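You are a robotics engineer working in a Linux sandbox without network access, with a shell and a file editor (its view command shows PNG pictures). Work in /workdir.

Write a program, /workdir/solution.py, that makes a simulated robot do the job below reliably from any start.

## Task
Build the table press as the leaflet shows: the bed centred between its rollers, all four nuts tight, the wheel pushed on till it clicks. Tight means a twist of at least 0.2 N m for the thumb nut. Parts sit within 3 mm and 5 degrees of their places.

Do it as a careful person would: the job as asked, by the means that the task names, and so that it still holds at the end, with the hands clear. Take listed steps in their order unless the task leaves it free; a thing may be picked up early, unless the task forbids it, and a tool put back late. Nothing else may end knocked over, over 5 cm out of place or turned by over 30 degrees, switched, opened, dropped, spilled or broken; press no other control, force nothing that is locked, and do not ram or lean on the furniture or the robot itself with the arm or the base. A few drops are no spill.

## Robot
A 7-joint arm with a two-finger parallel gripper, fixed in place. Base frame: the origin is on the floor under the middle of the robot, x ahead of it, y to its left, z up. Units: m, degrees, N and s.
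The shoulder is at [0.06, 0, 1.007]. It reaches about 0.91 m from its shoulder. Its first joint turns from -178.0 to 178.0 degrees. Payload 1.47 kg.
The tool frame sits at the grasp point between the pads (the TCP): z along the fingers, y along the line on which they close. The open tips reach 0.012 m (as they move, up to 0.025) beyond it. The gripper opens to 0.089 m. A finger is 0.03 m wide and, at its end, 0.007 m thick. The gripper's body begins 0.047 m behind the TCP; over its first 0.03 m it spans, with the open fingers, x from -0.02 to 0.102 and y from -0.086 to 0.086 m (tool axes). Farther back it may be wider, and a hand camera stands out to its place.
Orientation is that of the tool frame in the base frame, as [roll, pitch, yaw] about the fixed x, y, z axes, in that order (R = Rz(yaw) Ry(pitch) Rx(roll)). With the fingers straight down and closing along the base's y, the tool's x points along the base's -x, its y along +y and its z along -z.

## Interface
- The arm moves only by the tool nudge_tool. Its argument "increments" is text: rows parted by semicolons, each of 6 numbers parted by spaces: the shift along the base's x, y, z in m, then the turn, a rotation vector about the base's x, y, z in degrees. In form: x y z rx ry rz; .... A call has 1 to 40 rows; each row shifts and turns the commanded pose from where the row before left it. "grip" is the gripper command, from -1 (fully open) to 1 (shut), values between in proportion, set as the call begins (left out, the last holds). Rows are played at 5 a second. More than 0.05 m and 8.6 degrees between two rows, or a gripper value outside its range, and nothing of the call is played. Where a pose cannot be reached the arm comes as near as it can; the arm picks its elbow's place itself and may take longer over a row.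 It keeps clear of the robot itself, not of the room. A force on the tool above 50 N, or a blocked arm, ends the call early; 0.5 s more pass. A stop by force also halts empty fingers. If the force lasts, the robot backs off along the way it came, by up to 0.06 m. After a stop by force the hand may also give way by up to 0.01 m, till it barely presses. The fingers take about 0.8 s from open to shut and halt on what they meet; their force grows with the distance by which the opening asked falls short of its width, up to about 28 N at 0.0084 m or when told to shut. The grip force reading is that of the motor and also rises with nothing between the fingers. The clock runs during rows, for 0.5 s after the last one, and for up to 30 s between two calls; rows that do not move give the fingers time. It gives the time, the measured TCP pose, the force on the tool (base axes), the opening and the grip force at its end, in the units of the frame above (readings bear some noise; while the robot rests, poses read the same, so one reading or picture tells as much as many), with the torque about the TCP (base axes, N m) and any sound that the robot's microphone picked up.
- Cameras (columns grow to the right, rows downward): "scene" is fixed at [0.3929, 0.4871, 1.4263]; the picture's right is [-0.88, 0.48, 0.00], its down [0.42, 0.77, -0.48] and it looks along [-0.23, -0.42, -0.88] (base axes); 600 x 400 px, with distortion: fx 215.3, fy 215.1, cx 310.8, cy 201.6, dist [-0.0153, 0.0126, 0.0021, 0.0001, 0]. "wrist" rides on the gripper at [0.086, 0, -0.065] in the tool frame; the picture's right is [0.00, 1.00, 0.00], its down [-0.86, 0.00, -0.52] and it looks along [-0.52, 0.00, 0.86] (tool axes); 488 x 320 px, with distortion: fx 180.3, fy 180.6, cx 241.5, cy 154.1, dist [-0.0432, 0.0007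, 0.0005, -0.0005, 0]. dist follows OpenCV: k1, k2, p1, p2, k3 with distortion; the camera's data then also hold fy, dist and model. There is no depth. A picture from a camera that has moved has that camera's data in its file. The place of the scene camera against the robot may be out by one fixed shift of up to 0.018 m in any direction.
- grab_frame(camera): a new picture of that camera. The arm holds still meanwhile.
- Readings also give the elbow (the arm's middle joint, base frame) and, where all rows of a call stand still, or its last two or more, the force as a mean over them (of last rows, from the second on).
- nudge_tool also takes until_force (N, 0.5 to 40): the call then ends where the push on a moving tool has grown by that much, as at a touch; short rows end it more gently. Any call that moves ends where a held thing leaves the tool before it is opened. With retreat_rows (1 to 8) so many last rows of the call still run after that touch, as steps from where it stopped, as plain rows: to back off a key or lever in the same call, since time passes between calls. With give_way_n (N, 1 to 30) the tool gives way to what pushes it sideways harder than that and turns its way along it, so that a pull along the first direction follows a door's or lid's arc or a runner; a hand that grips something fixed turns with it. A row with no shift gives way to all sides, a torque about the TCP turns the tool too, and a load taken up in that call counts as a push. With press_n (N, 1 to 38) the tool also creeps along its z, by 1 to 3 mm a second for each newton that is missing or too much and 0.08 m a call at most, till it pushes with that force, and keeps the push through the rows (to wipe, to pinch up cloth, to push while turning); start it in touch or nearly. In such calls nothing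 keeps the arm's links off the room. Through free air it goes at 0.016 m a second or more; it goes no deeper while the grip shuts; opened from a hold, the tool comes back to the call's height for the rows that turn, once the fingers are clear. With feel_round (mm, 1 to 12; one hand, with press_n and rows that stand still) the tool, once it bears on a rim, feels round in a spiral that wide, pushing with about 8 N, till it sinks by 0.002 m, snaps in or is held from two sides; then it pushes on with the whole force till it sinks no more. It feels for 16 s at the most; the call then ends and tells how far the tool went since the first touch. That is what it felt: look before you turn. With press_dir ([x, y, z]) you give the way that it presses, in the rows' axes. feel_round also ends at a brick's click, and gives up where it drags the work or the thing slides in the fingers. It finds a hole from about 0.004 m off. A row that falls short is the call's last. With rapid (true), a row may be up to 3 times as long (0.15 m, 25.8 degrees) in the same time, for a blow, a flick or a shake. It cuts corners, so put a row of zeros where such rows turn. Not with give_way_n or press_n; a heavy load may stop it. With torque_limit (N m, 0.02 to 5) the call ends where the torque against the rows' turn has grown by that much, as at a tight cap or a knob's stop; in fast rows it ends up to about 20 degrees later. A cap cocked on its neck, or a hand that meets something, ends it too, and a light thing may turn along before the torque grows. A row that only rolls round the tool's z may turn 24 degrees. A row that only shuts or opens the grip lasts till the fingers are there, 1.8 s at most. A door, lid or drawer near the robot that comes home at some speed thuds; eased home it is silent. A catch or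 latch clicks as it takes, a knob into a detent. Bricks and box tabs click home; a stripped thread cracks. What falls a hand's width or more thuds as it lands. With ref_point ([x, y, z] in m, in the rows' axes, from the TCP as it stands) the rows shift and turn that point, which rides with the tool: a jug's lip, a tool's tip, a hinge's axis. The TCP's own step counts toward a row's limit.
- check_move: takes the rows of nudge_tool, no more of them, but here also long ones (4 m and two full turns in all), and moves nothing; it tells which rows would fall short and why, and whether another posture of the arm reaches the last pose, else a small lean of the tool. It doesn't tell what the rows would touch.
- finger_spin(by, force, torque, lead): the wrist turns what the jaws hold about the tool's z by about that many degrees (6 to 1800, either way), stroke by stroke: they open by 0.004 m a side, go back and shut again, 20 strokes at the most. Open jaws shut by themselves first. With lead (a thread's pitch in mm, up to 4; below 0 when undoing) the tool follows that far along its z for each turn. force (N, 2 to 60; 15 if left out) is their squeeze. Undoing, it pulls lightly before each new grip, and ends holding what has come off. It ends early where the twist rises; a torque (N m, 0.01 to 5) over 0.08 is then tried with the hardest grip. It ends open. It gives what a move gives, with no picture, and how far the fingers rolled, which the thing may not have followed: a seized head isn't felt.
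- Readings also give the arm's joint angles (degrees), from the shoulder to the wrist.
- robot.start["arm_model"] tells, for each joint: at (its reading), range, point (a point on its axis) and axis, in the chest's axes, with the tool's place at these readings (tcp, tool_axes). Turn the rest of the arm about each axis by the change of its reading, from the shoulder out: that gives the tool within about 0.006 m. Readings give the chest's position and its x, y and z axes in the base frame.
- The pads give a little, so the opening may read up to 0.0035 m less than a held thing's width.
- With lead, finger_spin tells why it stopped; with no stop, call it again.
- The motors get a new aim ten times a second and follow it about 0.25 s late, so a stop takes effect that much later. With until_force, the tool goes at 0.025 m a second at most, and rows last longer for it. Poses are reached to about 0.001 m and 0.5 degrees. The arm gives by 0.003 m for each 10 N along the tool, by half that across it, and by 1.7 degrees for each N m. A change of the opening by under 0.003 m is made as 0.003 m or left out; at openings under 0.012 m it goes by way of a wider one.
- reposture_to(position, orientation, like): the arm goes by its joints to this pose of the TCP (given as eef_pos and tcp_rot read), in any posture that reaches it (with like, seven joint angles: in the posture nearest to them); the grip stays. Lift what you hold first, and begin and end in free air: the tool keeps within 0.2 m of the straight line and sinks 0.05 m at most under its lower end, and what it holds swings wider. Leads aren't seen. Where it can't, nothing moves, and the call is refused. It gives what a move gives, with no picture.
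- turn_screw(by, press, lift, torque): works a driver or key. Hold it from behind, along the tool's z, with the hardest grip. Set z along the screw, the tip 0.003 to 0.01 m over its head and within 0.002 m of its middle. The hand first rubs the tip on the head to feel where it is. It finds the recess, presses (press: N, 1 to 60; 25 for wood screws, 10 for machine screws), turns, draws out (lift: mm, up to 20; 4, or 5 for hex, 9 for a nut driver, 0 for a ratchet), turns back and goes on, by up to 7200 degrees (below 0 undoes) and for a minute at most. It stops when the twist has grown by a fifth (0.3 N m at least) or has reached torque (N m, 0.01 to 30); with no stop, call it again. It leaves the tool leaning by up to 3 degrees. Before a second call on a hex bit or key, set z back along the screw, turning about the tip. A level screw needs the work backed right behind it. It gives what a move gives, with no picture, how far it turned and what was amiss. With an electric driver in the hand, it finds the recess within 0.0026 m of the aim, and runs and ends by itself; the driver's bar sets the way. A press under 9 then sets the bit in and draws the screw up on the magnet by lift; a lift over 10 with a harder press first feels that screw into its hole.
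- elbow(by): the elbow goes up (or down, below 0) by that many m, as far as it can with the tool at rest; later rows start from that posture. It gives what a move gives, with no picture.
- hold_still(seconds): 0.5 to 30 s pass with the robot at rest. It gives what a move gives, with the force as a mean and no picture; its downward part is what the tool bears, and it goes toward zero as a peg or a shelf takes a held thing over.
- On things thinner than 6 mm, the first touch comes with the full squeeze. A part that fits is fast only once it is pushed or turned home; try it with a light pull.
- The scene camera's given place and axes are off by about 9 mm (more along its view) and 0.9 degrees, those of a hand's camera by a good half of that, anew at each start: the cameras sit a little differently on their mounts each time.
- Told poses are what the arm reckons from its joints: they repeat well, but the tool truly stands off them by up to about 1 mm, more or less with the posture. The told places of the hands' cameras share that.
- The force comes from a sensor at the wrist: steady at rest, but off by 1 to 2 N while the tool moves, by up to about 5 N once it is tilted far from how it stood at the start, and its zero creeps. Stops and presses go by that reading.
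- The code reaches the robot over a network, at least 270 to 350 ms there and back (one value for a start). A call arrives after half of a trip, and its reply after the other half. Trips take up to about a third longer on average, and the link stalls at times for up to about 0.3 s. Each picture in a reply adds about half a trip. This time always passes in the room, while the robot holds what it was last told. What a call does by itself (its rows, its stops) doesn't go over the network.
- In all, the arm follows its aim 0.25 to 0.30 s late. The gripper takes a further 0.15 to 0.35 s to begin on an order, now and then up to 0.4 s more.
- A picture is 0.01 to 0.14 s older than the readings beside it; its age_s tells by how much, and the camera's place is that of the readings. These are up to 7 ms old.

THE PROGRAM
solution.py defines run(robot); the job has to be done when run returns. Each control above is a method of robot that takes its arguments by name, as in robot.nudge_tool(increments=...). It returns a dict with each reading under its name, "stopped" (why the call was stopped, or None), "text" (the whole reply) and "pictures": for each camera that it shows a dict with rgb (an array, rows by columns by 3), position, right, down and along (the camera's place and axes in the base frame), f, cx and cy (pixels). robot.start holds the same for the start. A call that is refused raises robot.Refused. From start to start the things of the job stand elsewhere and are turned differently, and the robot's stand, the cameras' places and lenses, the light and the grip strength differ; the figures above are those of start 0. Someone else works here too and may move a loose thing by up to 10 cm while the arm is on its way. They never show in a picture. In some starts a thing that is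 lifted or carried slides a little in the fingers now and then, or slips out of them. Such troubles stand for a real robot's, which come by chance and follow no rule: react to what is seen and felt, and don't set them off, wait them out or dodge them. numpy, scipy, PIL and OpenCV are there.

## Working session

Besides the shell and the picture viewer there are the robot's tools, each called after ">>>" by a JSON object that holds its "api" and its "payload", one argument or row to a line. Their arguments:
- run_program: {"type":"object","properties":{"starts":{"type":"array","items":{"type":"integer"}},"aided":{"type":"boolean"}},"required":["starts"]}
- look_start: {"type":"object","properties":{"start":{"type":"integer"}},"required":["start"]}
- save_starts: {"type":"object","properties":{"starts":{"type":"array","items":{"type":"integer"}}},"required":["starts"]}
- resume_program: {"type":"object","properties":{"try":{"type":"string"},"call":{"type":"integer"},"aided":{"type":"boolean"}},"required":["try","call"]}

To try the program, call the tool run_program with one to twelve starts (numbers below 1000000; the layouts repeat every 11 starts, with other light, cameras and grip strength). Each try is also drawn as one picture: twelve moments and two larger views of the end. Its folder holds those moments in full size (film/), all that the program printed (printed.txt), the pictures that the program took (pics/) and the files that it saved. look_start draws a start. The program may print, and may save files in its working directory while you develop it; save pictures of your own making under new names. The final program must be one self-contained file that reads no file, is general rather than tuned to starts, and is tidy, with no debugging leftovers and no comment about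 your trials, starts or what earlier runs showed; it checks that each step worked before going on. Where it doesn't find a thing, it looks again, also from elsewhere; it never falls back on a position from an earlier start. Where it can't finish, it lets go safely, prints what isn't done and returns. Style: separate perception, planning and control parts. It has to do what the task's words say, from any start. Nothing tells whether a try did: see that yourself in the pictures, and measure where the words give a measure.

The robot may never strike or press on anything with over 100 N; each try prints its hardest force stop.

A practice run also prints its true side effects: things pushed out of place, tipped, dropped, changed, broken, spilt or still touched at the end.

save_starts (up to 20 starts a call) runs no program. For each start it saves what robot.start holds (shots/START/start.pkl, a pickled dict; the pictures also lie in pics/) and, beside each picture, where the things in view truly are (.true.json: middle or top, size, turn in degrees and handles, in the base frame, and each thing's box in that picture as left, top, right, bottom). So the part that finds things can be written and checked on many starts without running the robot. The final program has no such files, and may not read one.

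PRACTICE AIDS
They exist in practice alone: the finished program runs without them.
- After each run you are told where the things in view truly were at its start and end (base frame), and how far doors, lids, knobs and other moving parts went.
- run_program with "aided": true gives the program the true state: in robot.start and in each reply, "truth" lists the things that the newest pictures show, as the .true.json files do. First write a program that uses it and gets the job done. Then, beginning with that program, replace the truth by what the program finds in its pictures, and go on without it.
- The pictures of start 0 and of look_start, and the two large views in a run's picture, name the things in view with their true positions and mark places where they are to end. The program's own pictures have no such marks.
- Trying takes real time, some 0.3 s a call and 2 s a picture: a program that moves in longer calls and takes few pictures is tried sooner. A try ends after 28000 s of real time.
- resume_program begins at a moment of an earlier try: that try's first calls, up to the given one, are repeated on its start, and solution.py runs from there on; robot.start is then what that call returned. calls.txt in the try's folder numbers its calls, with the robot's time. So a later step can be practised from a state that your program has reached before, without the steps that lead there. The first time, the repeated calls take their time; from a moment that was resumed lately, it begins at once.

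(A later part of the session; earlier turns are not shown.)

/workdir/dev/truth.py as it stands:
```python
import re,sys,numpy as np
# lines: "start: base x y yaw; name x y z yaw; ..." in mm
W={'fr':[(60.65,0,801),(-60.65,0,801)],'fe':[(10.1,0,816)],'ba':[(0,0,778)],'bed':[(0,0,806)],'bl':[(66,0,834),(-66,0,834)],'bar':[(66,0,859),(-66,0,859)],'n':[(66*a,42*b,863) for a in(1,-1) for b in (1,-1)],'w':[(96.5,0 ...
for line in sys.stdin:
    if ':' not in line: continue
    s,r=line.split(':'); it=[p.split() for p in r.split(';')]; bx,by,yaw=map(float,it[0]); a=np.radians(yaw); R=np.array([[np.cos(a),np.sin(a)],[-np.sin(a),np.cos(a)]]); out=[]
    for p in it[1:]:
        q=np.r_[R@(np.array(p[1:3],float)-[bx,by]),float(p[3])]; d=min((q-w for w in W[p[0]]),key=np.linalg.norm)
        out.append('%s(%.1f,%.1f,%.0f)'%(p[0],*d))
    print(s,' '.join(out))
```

>>> {"api": "run_program", "payload": {
  "starts": [47,58,51,62,55,57,59,60]
}}

```text
start 47: the program ran to its end; ended at 2856 s after 666 calls; force stops 0; side effects: none; picture: runs/034_start47/film.png
truly, at the start (base frame, m): press base middle [0.495, 0.33, 0.805], turned 47.0 degrees; side frame middle [0.157, 0.702, 0.785], turned -58.0 degrees; side frame middle [0.31, 0.682, 0.792], turned -69.0 degrees; bare roller middle [0.56, 0.041, 0.764], turned 45.0 degrees; felted roller middle [0.616, 0.083, 0.764], turned 45.0 degrees; press bed middle [0.267, 0.482, 0.772], turned -47.0 degrees; bearing block middle [0.593, 0.253, 0.751], turned 135.0 degrees; bridge bar middle [0.321, 0.327, 0.748], turned -44.0 degrees; bearing block middle [0.76, 0.279, 0.751], turned -118.0 degrees; bridge bar middle [0.419, 0.483, 0.761], turned 135.0 degrees; thumb nut middle [0.685, 0.217, 0.755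], turned 50.0 degrees; thumb nut middle [0.645, 0.161, 0.755], turned -45.0 degrees; thumb nut middle [0.686, 0.103, 0.755], turned -45.0 degrees; thumb nut middle [0.735, 0.054, 0.755], turned -45.0 degrees; star wheel middle [0.77, 0.138, 0.765], turned -45.0 degrees
truly, at the end (base frame, m): press base middle [0.462, 0.307, 0.805], turned 73.0 degrees; side frame middle [0.479, 0.365, 0.801], turned -107.0 degrees; side frame middle [0.445, 0.249, 0.801], turned 74.0 degrees; bare roller middle [0.463, 0.307, 0.778], turned 163.0 degrees; felted roller middle [0.465, 0.316, 0.816], turned 164.0 degrees; press bed middle [0.462, 0.306, 0.806], turned -107.0 degrees; bearing block middle [0.481, 0.37, 0.834], turned 73.0 degrees; bridge bar middle [0.442, 0.244, 0.859], turned 73.0 degrees; bearing block middle [0.443, 0.243, 0.834], turned -106.0 degrees; bridge bar middle [0.482, 0.369, 0.859], turned 73.0 degrees; thumb nut middle [0.522, 0.357, 0.863], turned 19.0 degrees; thumb nut middle [0.442, 0.382, 0.863], turned -104.0 degrees; thumb nut middle [0.402, 0.256, 0.863], turned -73.0 degrees; thumb nut middle [0.483, 0.231, 0.863], turned -170.0 degrees; star wheel middle [0.489, 0.399, 0.816], turned -16.0 degrees; frame board middle [0.259, 0.49, 0.753], turned -47.0 degrees
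Setback: the bearing block has swung in the fingers.
The press is built.

start 58: the program ran to its end; ended at 2567 s after 624 calls; force stops 0; side effects: none; picture: runs/034_start58/film.png
truly, at the start (base frame, m): press base middle [0.495, 0.33, 0.805], turned 47.0 degrees; side frame middle [0.157, 0.702, 0.785], turned -58.0 degrees; side frame middle [0.31, 0.682, 0.792], turned -69.0 degrees; bare roller middle [0.56, 0.041, 0.764], turned 45.0 degrees; felted roller middle [0.616, 0.083, 0.764], turned 45.0 degrees; press bed middle [0.267, 0.482, 0.772], turned -47.0 degrees; bearing block middle [0.593, 0.253, 0.751], turned 135.0 degrees; bridge bar middle [0.321, 0.327, 0.748], turned -44.0 degrees; bearing block middle [0.76, 0.279, 0.751], turned -118.0 degrees; bridge bar middle [0.419, 0.483, 0.761], turned 135.0 degrees; thumb nut middle [0.685, 0.217, 0.755], turned 50.0 degrees; thumb nut middle [0.645, 0.161, 0.755], turned -45.0 degrees; thumb nut middle [0.686, 0.103, 0.755], turned -45.0 degrees; thumb nut middle [0.735, 0.054, 0.755], turned -45.0 degrees; star wheel middle [0.77, 0.138, 0.765], turned -45.0 degrees; roller board middle [0.655, 0.108, 0.747], turned -45.0 degrees
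truly, at the end (base frame, m): press base middle [0.461, 0.307, 0.805], turned 73.0 degrees; side frame middle [0.478, 0.365, 0.801], turned -107.0 degrees; side frame middle [0.444, 0.248, 0.801], turned 74.0 degrees; bare roller middle [0.46, 0.306, 0.778], turned -16.0 degrees; felted roller middle [0.464, 0.315, 0.816], turned 164.0 degrees; press bed middle [0.461, 0.307, 0.806], turned -107.0 degrees; bearing block middle [0.442, 0.243, 0.834], turned 74.0 degrees; bridge bar middle [0.443, 0.243, 0.859], turned 74.0 degrees; bearing block middle [0.48, 0.37, 0.834], turned -107.0 degrees; bridge bar middle [0.48, 0.37, 0.859], turned 73.0 degrees; thumb nut middle [0.52, 0.358, 0.863], turned 1.0 degrees; thumb nut middle [0.439, 0.382, 0.863], turned -125.0 degrees; thumb nut middle [0.401, 0.255, 0.863], turned -37.0 degrees; thumb nut middle [0.482, 0.231, 0.863], turned -158.0 degrees; star wheel middle [0.488, 0.399, 0.816], turned -16.0 degrees; roller board middle [0.655, 0.108, 0.747], turned -45.0 degrees
The press is built.

start 51: the program ran to its end; ended at 3215 s after 794 calls; force stops 0; side effects: none; picture: runs/034_start51/film.png
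truly, at the start (base frame, m): press base middle [0.372, 0.358, 0.805], turned 41.0 degrees; side frame middle [-0.052, 0.589, 0.785], turned -101.0 degrees; side frame middle [0.131, 0.833, 0.785], turned 124.0 degrees; bare roller middle [0.437, 0.082, 0.764], turned 44.0 degrees; felted roller middle [0.495, 0.124, 0.764], turned 44.0 degrees; press bed middle [0.176, 0.531, 0.772], turned -45.0 degrees; bearing block middle [0.52, 0.25, 0.759], turned -3.0 degrees; bridge bar middle [0.142, 0.315, 0.748], turned -126.0 degrees; bearing block middle [0.709, 0.357, 0.751], turned -56.0 degrees; bridge bar middle [0.329, 0.528, 0.761], turned 120.0 degrees; thumb nut middle [0.578, 0.253, 0.755], turned -46.0 degrees; thumb nut middle [0.527, 0.177, 0.755], turned 56.0 degrees; thumb nut middle [0.582, 0.132, 0.755], turned 43.0 degrees; thumb nut middle [0.613, 0.092, 0.755], turned -46.0 degrees; star wheel middle [0.649, 0.176, 0.765], turned -46.0 degrees; roller board middle [0.534, 0.148, 0.747], turned -46.0 degrees
truly, at the end (base frame, m): press base middle [0.347, 0.326, 0.805], turned 16.0 degrees; side frame middle [0.288, 0.311, 0.801], turned 15.0 degrees; side frame middle [0.405, 0.342, 0.801], turned -165.0 degrees; felted roller middle [0.355, 0.329, 0.816], turned -75.0 degrees; press bed middle [0.347, 0.326, 0.806], turned -165.0 degrees; bearing block middle [0.282, 0.309, 0.834], turned 15.0 degrees; bridge bar middle [0.284, 0.309, 0.859], turned 15.0 degrees; bearing block middle [0.41, 0.344, 0.834], turned -164.0 degrees; bridge bar middle [0.411, 0.344, 0.859], turned -165.0 degrees; thumb nut middle [0.421, 0.304, 0.863], turned -35.0 degrees; thumb nut middle [0.399, 0.385, 0.863], turned -174.0 degrees; thumb nut middle [0.272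, 0.349, 0.863], turned -146.0 degrees; thumb nut middle [0.294, 0.268, 0.863], turned 47.0 degrees; star wheel middle [0.44, 0.352, 0.816], turned 105.0 degrees; roller board middle [0.534, 0.148, 0.747], turned -46.0 degrees; press leaflet middle [0.526, 0.572, 0.873], turned -44.0 degrees
Setback: the bridge bar slipped out of the fingers.
The press is built.

start 62: the program ran to its end; ended at 2740 s after 658 calls; force stops 0; side effects: none; picture: runs/034_start62/film.png
truly, at the start (base frame, m): press base middle [0.372, 0.358, 0.805], turned 41.0 degrees; side frame middle [-0.052, 0.589, 0.785], turned -101.0 degrees; side frame middle [0.131, 0.833, 0.785], turned 124.0 degrees; bare roller middle [0.437, 0.082, 0.764], turned 44.0 degrees; felted roller middle [0.495, 0.124, 0.764], turned 44.0 degrees; press bed middle [0.176, 0.531, 0.772], turned -45.0 degrees; bearing block middle [0.52, 0.25, 0.759], turned -3.0 degrees; bridge bar middle [0.142, 0.315, 0.748], turned -126.0 degrees; bearing block middle [0.709, 0.357, 0.751], turned -56.0 degrees; bridge bar middle [0.329, 0.528, 0.761], turned 120.0 degrees; thumb nut middle [0.578, 0.253, 0.755], turned -46.0 degrees; thumb nut middle [0.527, 0.177, 0.755], turned 56.0 degrees; thumb nut middle [0.582, 0.132, 0.755], turned 43.0 degrees; thumb nut middle [0.613, 0.092, 0.755], turned -46.0 degrees; star wheel middle [0.649, 0.176, 0.765], turned -46.0 degrees; press leaflet middle [0.526, 0.572, 0.873], turned -44.0 degrees
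truly, at the end (base frame, m): press base middle [0.346, 0.327, 0.805], turned 15.0 degrees; side frame middle [0.288, 0.311, 0.801], turned 15.0 degrees; side frame middle [0.405, 0.342, 0.801], turned -165.0 degrees; felted roller middle [0.355, 0.329, 0.816], turned 105.0 degrees; press bed middle [0.347, 0.326, 0.806], turned -165.0 degrees; bearing block middle [0.282, 0.309, 0.834], turned 15.0 degrees; bridge bar middle [0.283, 0.309, 0.859], turned 15.0 degrees; bearing block middle [0.41, 0.344, 0.834], turned 15.0 degrees; bridge bar middle [0.41, 0.345, 0.859], turned -165.0 degrees; thumb nut middle [0.421, 0.304, 0.863], turned 63.0 degrees; thumb nut middle [0.399, 0.385, 0.863], turned 156.0 degrees; thumb nut middle [0.272, 0.35, 0.863], turned 13.0 degrees; thumb nut middle [0.294, 0.269, 0.863], turned 42.0 degrees; star wheel middle [0.44, 0.352, 0.816], turned 105.0 degrees; roller board middle [0.534, 0.148, 0.747], turned -46.0 degrees; press leaflet middle [0.526, 0.572, 0.873], turned -44.0 degrees
The press is built.

start 55: the program ran to its end; ended at 2582 s after 612 calls; force stops 0; side effects: none; picture: runs/034_start55/film.png
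truly, at the start (base frame, m): press base middle [0.414, 0.412, 0.805], turned -10.0 degrees; side frame middle [-0.025, 0.656, 0.785], turned 106.0 degrees; side frame middle [0.191, 0.697, 0.793], turned 138.0 degrees; bare roller middle [0.467, 0.104, 0.764], turned 46.0 degrees; felted roller middle [0.523, 0.147, 0.764], turned 46.0 degrees; press bed middle [0.211, 0.566, 0.772], turned -45.0 degrees; bearing block middle [0.39, 0.186, 0.759], turned 180.0 degrees; bridge bar middle [0.042, 0.528, 0.761], turned 25.0 degrees; bearing block middle [0.684, 0.336, 0.751], turned 110.0 degrees; bridge bar middle [0.335, 0.549, 0.761], turned -45.0 degrees; thumb nut middle [0.603, 0.278, 0.755], turned -44.0 degrees; thumb nut middle [0.551, 0.225, 0.755], turned -44.0 degrees; thumb nut middle [0.592, 0.167, 0.755], turned -44.0 degrees; thumb nut middle [0.642, 0.118, 0.755], turned -44.0 degrees; star wheel middle [0.676, 0.203, 0.765], turned -44.0 degrees; roller board middle [0.562, 0.172, 0.747], turned -44.0 degrees
truly, at the end (base frame, m): press base middle [0.415, 0.412, 0.805], turned -10.0 degrees; side frame middle [0.474, 0.401, 0.801], turned 170.0 degrees; side frame middle [0.355, 0.423, 0.801], turned -10.0 degrees; bare roller middle [0.414, 0.413, 0.778], turned -100.0 degrees; felted roller middle [0.423, 0.411, 0.816], turned 80.0 degrees; press bed middle [0.415, 0.411, 0.806], turned 170.0 degrees; bearing block middle [0.349, 0.424, 0.834], turned 170.0 degrees; bridge bar middle [0.48, 0.4, 0.859], turned -11.0 degrees; bearing block middle [0.48, 0.401, 0.834], turned 170.0 degrees; bridge bar middle [0.35, 0.423, 0.859], turned -10.0 degrees; thumb nut middle [0.472, 0.359, 0.863], turned -6.0 degrees; thumb nut middle [0.487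, 0.442, 0.863], turned -51.0 degrees; thumb nut middle [0.357, 0.465, 0.863], turned -51.0 degrees; thumb nut middle [0.342, 0.382, 0.863], turned -32.0 degrees; star wheel middle [0.509, 0.396, 0.816], turned 80.0 degrees; roller board middle [0.562, 0.172, 0.747], turned -44.0 degrees
The press is built.

start 57: the program ran to its end; ended at 4042 s after 1133 calls; force stops 0; side effects: none; picture: runs/034_start57/film.png
truly, at the start (base frame, m): press base middle [0.517, 0.425, 0.805], turned 131.0 degrees; side frame middle [0.211, 0.81, 0.785], turned 88.0 degrees; side frame middle [0.083, 0.706, 0.785], turned -164.0 degrees; bare roller middle [0.56, 0.112, 0.764], turned 45.0 degrees; felted roller middle [0.616, 0.154, 0.764], turned 45.0 degrees; press bed middle [0.282, 0.566, 0.772], turned -45.0 degrees; bearing block middle [0.63, 0.375, 0.751], turned -137.0 degrees; bridge bar middle [0.191, 0.428, 0.759], turned -115.0 degrees; bearing block middle [0.798, 0.448, 0.751], turned -42.0 degrees; bridge bar middle [0.413, 0.53, 0.761], turned 160.0 degrees; thumb nut middle [0.698, 0.285, 0.755], turned -45.0 degrees; thumb nut middle [0.645, 0.232, 0.755], turned -45.0 degrees; thumb nut middle [0.676, 0.16, 0.755], turned 129.0 degrees; thumb nut middle [0.735, 0.125, 0.755], turned -45.0 degrees; star wheel middle [0.77, 0.209, 0.765], turned -45.0 degrees
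truly, at the end (base frame, m): press base middle [0.517, 0.425, 0.805], turned 131.0 degrees; side frame middle [0.557, 0.38, 0.801], turned 131.0 degrees; side frame middle [0.478, 0.471, 0.801], turned -49.0 degrees; felted roller middle [0.511, 0.433, 0.816], turned -139.0 degrees; press bed middle [0.517, 0.424, 0.806], turned -49.0 degrees; bearing block middle [0.561, 0.376, 0.834], turned -49.0 degrees; bridge bar middle [0.474, 0.475, 0.859], turned 131.0 degrees; bearing block middle [0.474, 0.475, 0.834], turned 131.0 degrees; bridge bar middle [0.561, 0.376, 0.859], turned 131.0 degrees; thumb nut middle [0.461, 0.46, 0.87], turned -39.0 degrees; thumb nut middle [0.645, 0.232, 0.755], turned -45.0 degrees; thumb nut middle [0.676, 0.16, 0.755], turned 129.0 degrees; thumb nut middle [0.736, 0.125, 0.755], turned -45.0 degrees; star wheel middle [0.77, 0.209, 0.765], turned -45.0 degrees; press leaflet middle [0.614, 0.63, 0.873], turned -43.0 degrees; frame board middle [0.274, 0.575, 0.753], turned -45.0 degrees
Setback: no grasp suits the bearing block.
Setback: the thumb nut has been moved.
Setback: the thumb nut has been moved.
Setback: the thumb nut does not come up as it should.
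Setback: the thumb nut has been moved.
Setback: the thumb nut has been moved.
Setback: the thumb nut has been moved.
Setback: the thumb nut has been moved.
Setback: the thumb nut has been moved.
Setback: the thumb nut has been moved.
Setback: the thumb nut has been moved.
Stopped: 10 tries in a row have failed. Not done: thumb nut, thumb nut, thumb nut, thumb nut, star wheel.

start 59: the program ran to its end; ended at 2381 s after 598 calls; force stops 0; side effects: none; picture: runs/034_start59/film.png
truly, at the start (base frame, m): press base middle [0.47, 0.348, 0.805], turned -122.0 degrees; side frame middle [0.029, 0.584, 0.785], turned -11.0 degrees; side frame middle [0.073, 0.696, 0.785], turned 47.0 degrees; bare roller middle [0.524, 0.076, 0.764], turned 45.0 degrees; felted roller middle [0.581, 0.119, 0.764], turned 45.0 degrees; press bed middle [0.247, 0.531, 0.772], turned -45.0 degrees; bearing block middle [0.582, 0.271, 0.759], turned -131.0 degrees; bridge bar middle [0.264, 0.407, 0.761], turned -45.0 degrees; bearing block middle [0.824, 0.332, 0.751], turned 110.0 degrees; bridge bar middle [0.391, 0.486, 0.758], turned 120.0 degrees; thumb nut middle [0.663, 0.25, 0.755], turned -45.0 degrees; thumb nut middle [0.609, 0.197, 0.755], turned -45.0 degrees; thumb nut middle [0.651, 0.139, 0.755], turned -45.0 degrees; thumb nut middle [0.7, 0.089, 0.755], turned -45.0 degrees; star wheel middle [0.735, 0.173, 0.765], turned -45.0 degrees; roller board middle [0.62, 0.144, 0.747], turned -45.0 degrees
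truly, at the end (base frame, m): press base middle [0.47, 0.348, 0.805], turned -122.0 degrees; side frame middle [0.503, 0.398, 0.801], turned -122.0 degrees; side frame middle [0.438, 0.295, 0.801], turned 58.0 degrees; bare roller middle [0.471, 0.347, 0.778], turned 148.0 degrees; felted roller middle [0.466, 0.34, 0.816], turned -32.0 degrees; press bed middle [0.471, 0.348, 0.806], turned -122.0 degrees; bearing block middle [0.506, 0.403, 0.834], turned -122.0 degrees; bridge bar middle [0.434, 0.292, 0.859], turned -122.0 degrees; bearing block middle [0.435, 0.291, 0.834], turned 58.0 degrees; bridge bar middle [0.505, 0.403, 0.859], turned 58.0 degrees; thumb nut middle [0.399, 0.314, 0.863], turned 29.0 degrees; thumb nut middle [0.471, 0.269, 0.863], turned 30.0 degrees; thumb nut middle [0.541, 0.381, 0.863], turned 1.0 degrees; thumb nut middle [0.47, 0.426, 0.863], turned -79.0 degrees; star wheel middle [0.419, 0.266, 0.816], turned 148.0 degrees; roller board middle [0.62, 0.144, 0.747], turned -45.0 degrees
The press is built.

start 60: the program ran to its end; ended at 3867 s after 974 calls; force stops 0; side effects: none; picture: runs/034_start60/film.png
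truly, at the start (base frame, m): press base middle [0.454, 0.394, 0.805], turned -142.0 degrees; side frame middle [0.037, 0.673, 0.789], turned -176.0 degrees; side frame middle [0.217, 0.778, 0.791], turned 115.0 degrees; bare roller middle [0.489, 0.112, 0.764], turned 45.0 degrees; felted roller middle [0.546, 0.154, 0.764], turned 45.0 degrees; press bed middle [0.194, 0.564, 0.772], turned -44.0 degrees; bearing block middle [0.639, 0.046, 0.759], turned 128.0 degrees; bridge bar middle [0.214, 0.441, 0.761], turned -44.0 degrees; bearing block middle [0.731, 0.366, 0.751], turned -137.0 degrees; bridge bar middle [0.34, 0.532, 0.76], turned 6.0 degrees; thumb nut middle [0.621, 0.267, 0.755], turned 75.0 degrees; thumb nut middle [0.574, 0.232, 0.755], turned -45.0 degrees; thumb nut middle [0.615, 0.174, 0.755], turned -45.0 degrees; thumb nut middle [0.665, 0.125, 0.755], turned -45.0 degrees; star wheel middle [0.699, 0.209, 0.765], turned -45.0 degrees
truly, at the end (base frame, m): press base middle [0.454, 0.395, 0.805], turned -142.0 degrees; side frame middle [0.407, 0.357, 0.801], turned 38.0 degrees; side frame middle [0.502, 0.433, 0.801], turned -141.0 degrees; felted roller middle [0.447, 0.389, 0.816], turned -52.0 degrees; press bed middle [0.455, 0.395, 0.806], turned -142.0 degrees; bearing block middle [0.403, 0.354, 0.834], turned -142.0 degrees; bridge bar middle [0.403, 0.354, 0.859], turned 39.0 degrees; bearing block middle [0.507, 0.436, 0.834], turned 39.0 degrees; bridge bar middle [0.505, 0.436, 0.859], turned 39.0 degrees; thumb nut middle [0.376, 0.386, 0.863], turned 150.0 degrees; thumb nut middle [0.429, 0.321, 0.863], turned 53.0 degrees; thumb nut middle [0.532, 0.403, 0.863], turned -137.0 degrees; thumb nut middle [0.48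, 0.468, 0.863], turned 62.0 degrees; star wheel middle [0.379, 0.335, 0.816], turned -52.0 degrees; roller board middle [0.585, 0.179, 0.747], turned -45.0 degrees
Setback: the nut does not come tight.
Setback: the nut does not come tight.
Setback: the nut does not come tight.
Setback: the nut does not come tight.
Setback: the star wheel slipped out of the fingers.
The press is built.
```

```bash
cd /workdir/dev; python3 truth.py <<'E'
47: 462 307 73; fr 479 365 801; fr 445 249 801; ba 463 307 778; fe 465 316 816; bed 462 306 806; bl 481 370 834; bl 443 243 834; bar 442 244 859; bar 482 369 859; n 522 357 863; n 442 382 863; n 402 256 863; n 483 231 863; w 489 399 816
58: 461 307 73; fr 478 365 801; fr 444 248 801; ba 460 306 778; fe 464 315 816; bed 461 307 806; bl 442 243 834; bl 480 370 834; bar 443 243 859; bar 480 370 859; n 520 358 863; n 439 382 863; n 401 255 863; n 482 231 863; w 488 399 816
51: 347 326 16; fr 288 311 801; fr 405 342 801; fe 355 329 816; bed 347 326 806; bl 282 309 834; bl 410 344 834; bar 284 309 859; bar 411 344 859; n 421 304 863; n 399 385 863; n 272 349 863; n 294 268 863; w 440 352 816
62: 346 327 15; fr 288 311 801; fr 405 342 801; fe 355 329 816; bed 347 326 806; bl 282 309 834; bl 410 344 834; bar 283 309 859; bar 410 345 859; n 421 304 863; n 399 385 863; n 272 350 863; n 294 269 863; w 440 352 816
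55: 415 412 -10; fr 474 401 801; fr 355 423 801; ba 414 413 778; fe 423 411 816; bed 415 411 806; bl 349 424 834; bl 480 401 834; bar 480 400 859; bar 350 423 859; n 472 359 863; n 487 442 863; n 357 465 863; n 342 382 863; w 509 396 816
59: 470 348 -122; fr 503 398 801; fr 438 295 801; ba 471 347 778; fe 466 340 816; bed 471 348 806; bl 506 403 834; bl 435 291 834; bar 434 292 859; bar 505 403 859; n 399 314 863; n 471 269 863; n 541 381 863; n 470 426 863; w 419 266 816
60: 454 395 -142; fr 407 357 801; fr 502 433 801; fe 447 389 816; bed 455 395 806; bl 403 354 834; bl 507 436 834; bar 403 354 859; bar 505 436 859; n 376 386 863; n 429 321 863; n 532 403 863; n 480 468 863; w 379 335 816
57: 517 425 131; n 461 460 870
E
awk '{printf "%s:%.0f:%s ", $1, $2, substr($4,1,2)}' ../runs/034_start57/calls.txt | cut -d' ' -f440-720; echo; grep finger_spin ../runs/034_start60/calls.txt | awk '{printf "%s(%.0f) ", $1, $2}'
```

```text
47 fr(-0.2,0.7,0) fr(0.2,-0.7,0) ba(0.3,-1.0,0) fe(-0.6,-0.2,0) bed(-1.0,-0.3,0) bl(-0.2,0.2,0) bl(-0.8,-0.5,0) bar(-0.1,0.7,0) bar(-0.9,-1.0,0) n(-0.6,-0.8,0) n(-0.1,-0.9,0) n(-0.3,0.5,0) n(-0.5,-0.3,0) w(-0.6,1.1,0)
58 fr(-0.2,0.7,0) fr(-0.7,-1.0,0) ba(-1.2,0.7,0) fe(-1.6,-0.5,0) bed(0.0,0.0,0) bl(-0.8,-0.5,0) bl(-0.2,0.2,0) bar(-0.5,-1.5,0) bar(-0.2,0.2,0) n(0.0,0.5,0) n(-0.7,1.0,0) n(-1.3,0.2,0) n(-0.5,-0.3,0) w(-0.6,1.1,0)
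51 fr(-0.2,1.8,0) fr(-0.5,-0.6,0) fe(-1.6,0.7,0) bed(0.0,0.0,0) bl(-1.2,1.6,0) bl(-0.5,-0.1,0) bar(0.8,1.0,0) bar(0.5,-0.3,0) n(-0.9,0.5,0) n(0.2,0.4,0) n(0.2,0.8,0) n(-0.9,0.9,0) w(0.1,-0.6,0)
62 fr(0.5,-0.4,0) fr(0.2,-0.8,0) fe(-0.9,-0.4,0) bed(0.7,-1.2,0) bl(-0.5,-0.8,0) bl(0.2,-0.1,0) bar(0.5,-1.1,0) bar(0.5,0.8,0) n(0.5,0.4,0) n(0.2,0.3,0) n(0.5,-0.6,0) n(0.8,-0.6,0) w(0.8,-0.2,0)
55 fr(-0.6,-0.6,0) fr(-0.3,0.4,0) ba(-1.2,0.8,0) fe(-2.0,0.4,0) bed(0.2,-1.0,0) bl(-1.1,0.4,0) bl(-0.1,0.5,0) bar(0.1,-0.5,0) bar(0.1,-0.5,0) n(-0.7,-0.3,0) n(-0.3,0.0,0) n(-0.3,0.1,0) n(-0.7,-0.2,0) w(-1.1,0.6,0)
59 fr(0.8,1.5,0) fr(1.3,0.9,0) ba(0.3,1.4,0) fe(-1.2,0.8,0) bed(-0.5,0.8,0) bl(0.3,1.4,0) bl(0.9,0.5,0) bar(0.6,-0.9,0) bar(0.8,0.5,0) n(0.5,-0.2,0) n(0.5,0.7,0) n(0.4,0.7,0) n(-0.1,0.7,0) w(0.1,0.2,0)
60 fr(-0.2,1.0,0) fr(-0.6,-0.4,0) fe(-0.9,0.4,0) bed(-0.8,0.6,0) bl(-0.6,0.9,0) bl(-1.0,0.3,0) bar(-0.6,0.9,0) bar(0.6,-0.9,0) n(1.0,1.1,0) n(-0.7,0.9,0) n(-0.4,-0.3,0) n(0.6,0.5,0) w(-0.5,1.1,0)
57 n(-2.8,-22.7,7)
440:1514:nu 441:1517:nu 442:1518:gr 443:1521:nu 444:1521:gr 445:1524:nu 446:1525:nu 447:1528:nu 448:1531:nu 449:1534:nu 450:1535:nu 451:1538:nu 452:1542:nu 453:1544:nu 454:1545:gr 455:1553:nu 456:1553:gr 457:1559:nu 458:1564:nu 459:1564:gr 460:1569:nu 461:1569:gr 462:1575:nu 463:1575:gr 464:1579:nu 465:1582:nu 466:1582:gr 467:1584:nu 468:1589:nu 469:1590:nu 470:1592:nu 471:1594:nu 472:1595:gr 473:1610:nu 474:1615:nu 475:1615:gr 476:1619:nu 477:1619:gr 478:1621:nu 479:1623:nu 480:1626:nu 481:1628:nu 482:1630:nu 483:1631:nu 484:1633:nu 485:1634:nu 486:1636:nu 487:1637:nu 488:1640:nu 489:1642:nu 490:1643:nu 491:1645:nu 492:1648:nu 493:1650:nu 494:1651:nu 495:1654:nu 496:1659:nu 497:1661:nu 498:1661:gr 499:1670:nu 500:1670:gr 501:1675:nu 502:1681:nu 503:1682:gr 504:1689:nu 505:1689:gr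 506:1694:nu 507:1694:gr 508:1700:nu 509:1703:nu 510:1712:nu 511:1713:nu 512:1719:nu 513:1719:gr 514:1721:nu 515:1725:nu 516:1727:nu 517:1729:nu 518:1731:nu 519:1732:gr 520:1746:nu 521:1761:nu 522:1762:nu 523:1763:gr 524:1766:nu 525:1766:gr 526:1768:nu 527:1770:nu 528:1773:nu 529:1775:nu 530:1778:nu 531:1779:nu 532:1782:nu 533:1782:gr 534:1785:nu 535:1790:nu 536:1792:nu 537:1793:gr 538:1801:nu 539:1801:gr 540:1804:nu 541:1805:gr 542:1813:nu 543:1814:gr 544:1818:nu 545:1818:gr 546:1822:nu 547:1823:gr 548:1829:nu 549:1829:gr 550:1834:nu 551:1834:gr 552:1866:nu 553:1868:nu 554:1874:nu 555:1874:gr 556:1876:nu 557:1881:nu 558:1882:nu 559:1884:nu 560:1887:nu 561:1887:gr 562:1904:nu 563:1909:nu 564:1911:nu 565:1916:nu 566:1918:nu 567:1921:nu 568:1925:nu 569:1927:nu 570:1928:gr 571:1933:nu 572:1933:gr 573:1938:nu 574:1939:gr 575:1945:nu 576:1945:gr 577:1965:nu 578:1967:nu 579:1973:nu 580:1979:nu 581:1979:gr 582:1982:nu 583:1986:nu 584:1987:nu 585:1989:nu 586:1992:nu 587:1992:gr 588:2003:nu 589:2012:nu 590:2014:nu 591:2016:nu 592:2021:nu 593:2023:nu 594:2026:nu 595:2030:nu 596:2031:re 597:2038:nu 598:2044:nu 599:2046:nu 600:2046:gr 601:2049:nu 602:2056:nu 603:2062:nu 604:2062:gr 605:2065:nu 606:2066:gr 607:2070:nu 608:2071:gr 609:2090:nu 610:2094:nu 611:2094:gr 612:2096:nu 613:2101:nu 614:2102:nu 615:2104:nu 616:2107:nu 617:2107:gr 618:2122:nu 619:2124:nu 620:2125:gr 621:2128:nu 622:2128:gr 623:2130:nu 624:2132:nu 625:2135:nu 626:2136:nu 627:2140:nu 628:2141:nu 629:2143:nu 630:2143:gr 631:2147:nu 632:2151:nu 633:2153:nu 634:2154:gr 635:2162:nu 636:2162:gr 637:2165:nu 638:2166:gr 639:2174:nu 640:2174:gr 641:2179:nu 642:2179:gr 643:2184:nu 644:2184:gr 645:2190:nu 646:2190:gr 647:2195:nu 648:2195:gr 649:2227:nu 650:2229:nu 651:2234:nu 652:2236:nu 653:2236:gr 654:2238:nu 655:2243:nu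 656:2244:nu 657:2246:nu 658:2249:nu 659:2249:gr 660:2254:nu 661:2255:nu 662:2258:nu 663:2262:nu 664:2266:nu 665:2268:nu 666:2268:gr 667:2276:nu 668:2277:gr 669:2281:nu 670:2281:gr 671:2286:nu 672:2286:gr 673:2292:nu 674:2292:gr 675:2297:nu 676:2297:gr 677:2325:nu 678:2326:nu 679:2332:nu 680:2333:nu 681:2334:gr 682:2336:nu 683:2340:nu 684:2341:nu 685:2343:nu 686:2346:nu 687:2346:gr 688:2358:nu 689:2367:nu 690:2368:nu 691:2374:nu 692:2375:nu 693:2379:nu 694:2381:nu 695:2386:nu 696:2388:re 697:2395:nu 698:2397:nu 699:2398:gr 700:2404:nu 701:2404:gr 702:2410:nu 703:2410:gr 704:2415:nu 705:2416:gr 706:2435:nu 707:2440:nu 708:2440:gr 709:2442:nu 710:2446:nu 711:2448:nu 712:2450:nu 713:2452:nu 714:2453:gr 715:2463:nu 716:2470:nu 717:2472:nu 718:2477:nu 719:2478:nu 720:2481:nu

542(1729) 543(1791) 544(1816) 575(1979) 576(2042) 577(2069) 618(2195) 631(2243) 632(2263) 645(2313) 646(2328) 673(2418) 686(2467) 687(2488) 700(2538) 701(2553) 728(2643) 741(2692) 742(2712) 755(2762) 756(2777) 783(2868) 796(2916) 797(2936) 810(2986) 811(3001) 837(3141) 838(3204) 839(3252) 872(3427) 873(3491) 874(3540) 
```

View /workdir/runs/034_start57/film.png

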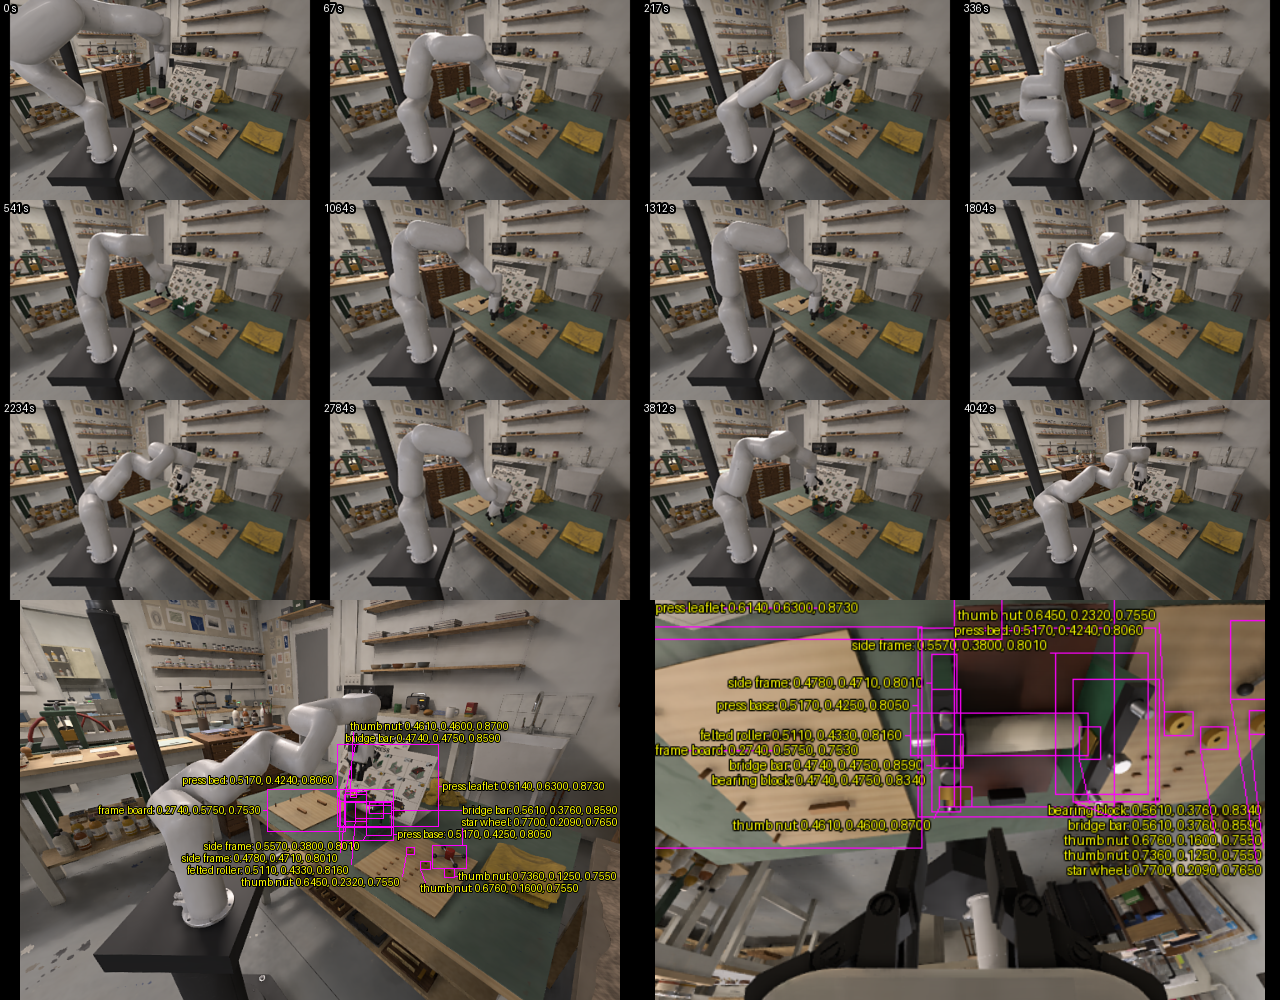

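```bash
cd /workdir; ls; ls dev; wc -l dev/src/*
```

```text
__pycache__
dev
pics
runs
shots
solution.py
start0
build.sh
cam0.py
cfg.json
chk.py
col.pkl
col0.py
crop.py
dbg.py
e1.py
e10.py
e11.py
e12.py
e13.py
e14.py
e15.py
e16.py
e17.py
e18.py
e18b.py
e19.py
e2.py
e20.py
e3.py
e4.py
e5.py
e6.py
e7.py
e8.py
e9.py
ed.py
env.py
ev.sh
ex1.py
ex2.py
final_v1.py
final_v2.py
held.pkl
hooks.py
ims.py
kin0.py
lab0.pkl
lab1.pkl
lab10.pkl
lab2.pkl
lab3.pkl
lab4.pkl
lab5.pkl
lab6.pkl
lab7.pkl
lab8.pkl
lab9.pkl
label.py
lg.sh
lib0.py
meas.pkl
measure.py
mkviews.py
room0.pkl
room1.pkl
room10.pkl
room2.pkl
room3.pkl
room4.pkl
room5.pkl
room6.pkl
room7.pkl
room8.pkl
room9.pkl
shapes_fit.py
sheet.py
shove.py
src
t1.py
t10.py
t11.py
t12.py
t13.py
t14.py
t15.py
t16.py
t17.py
t18.py
t19.py
t2.py
t20.py
t21.py
t22.py
t23.py
t24.py
t25.py
t26.py
t27.py
t28.py
t29.py
t3.py
t30.py
t31.py
t32.py
t33.py
t34.py
t35.py
t36.py
t37.py
t38.py
t39.py
t4.py
t40.py
t41.py
t42.py
t43.py
t5.py
t50.py
t51.py
t52.py
t53.py
t6.py
t60.py
t61.py
t62.py
t63.py
t64.py
t7.py
t8.py
t9.py
truth.py
views.py
x1.py
x2.py
x_wheel.py
   308 dev/src/a_geometry.py
   199 dev/src/b_parts.py
   146 dev/src/c_camera.py
   198 dev/src/d_fit.py
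   229 dev/src/e_find.py
   242 dev/src/e_measure.py
   577 dev/src/f_plan.py
   208 dev/src/g_control.py
   477 dev/src/h_job.py
  2584 total
```

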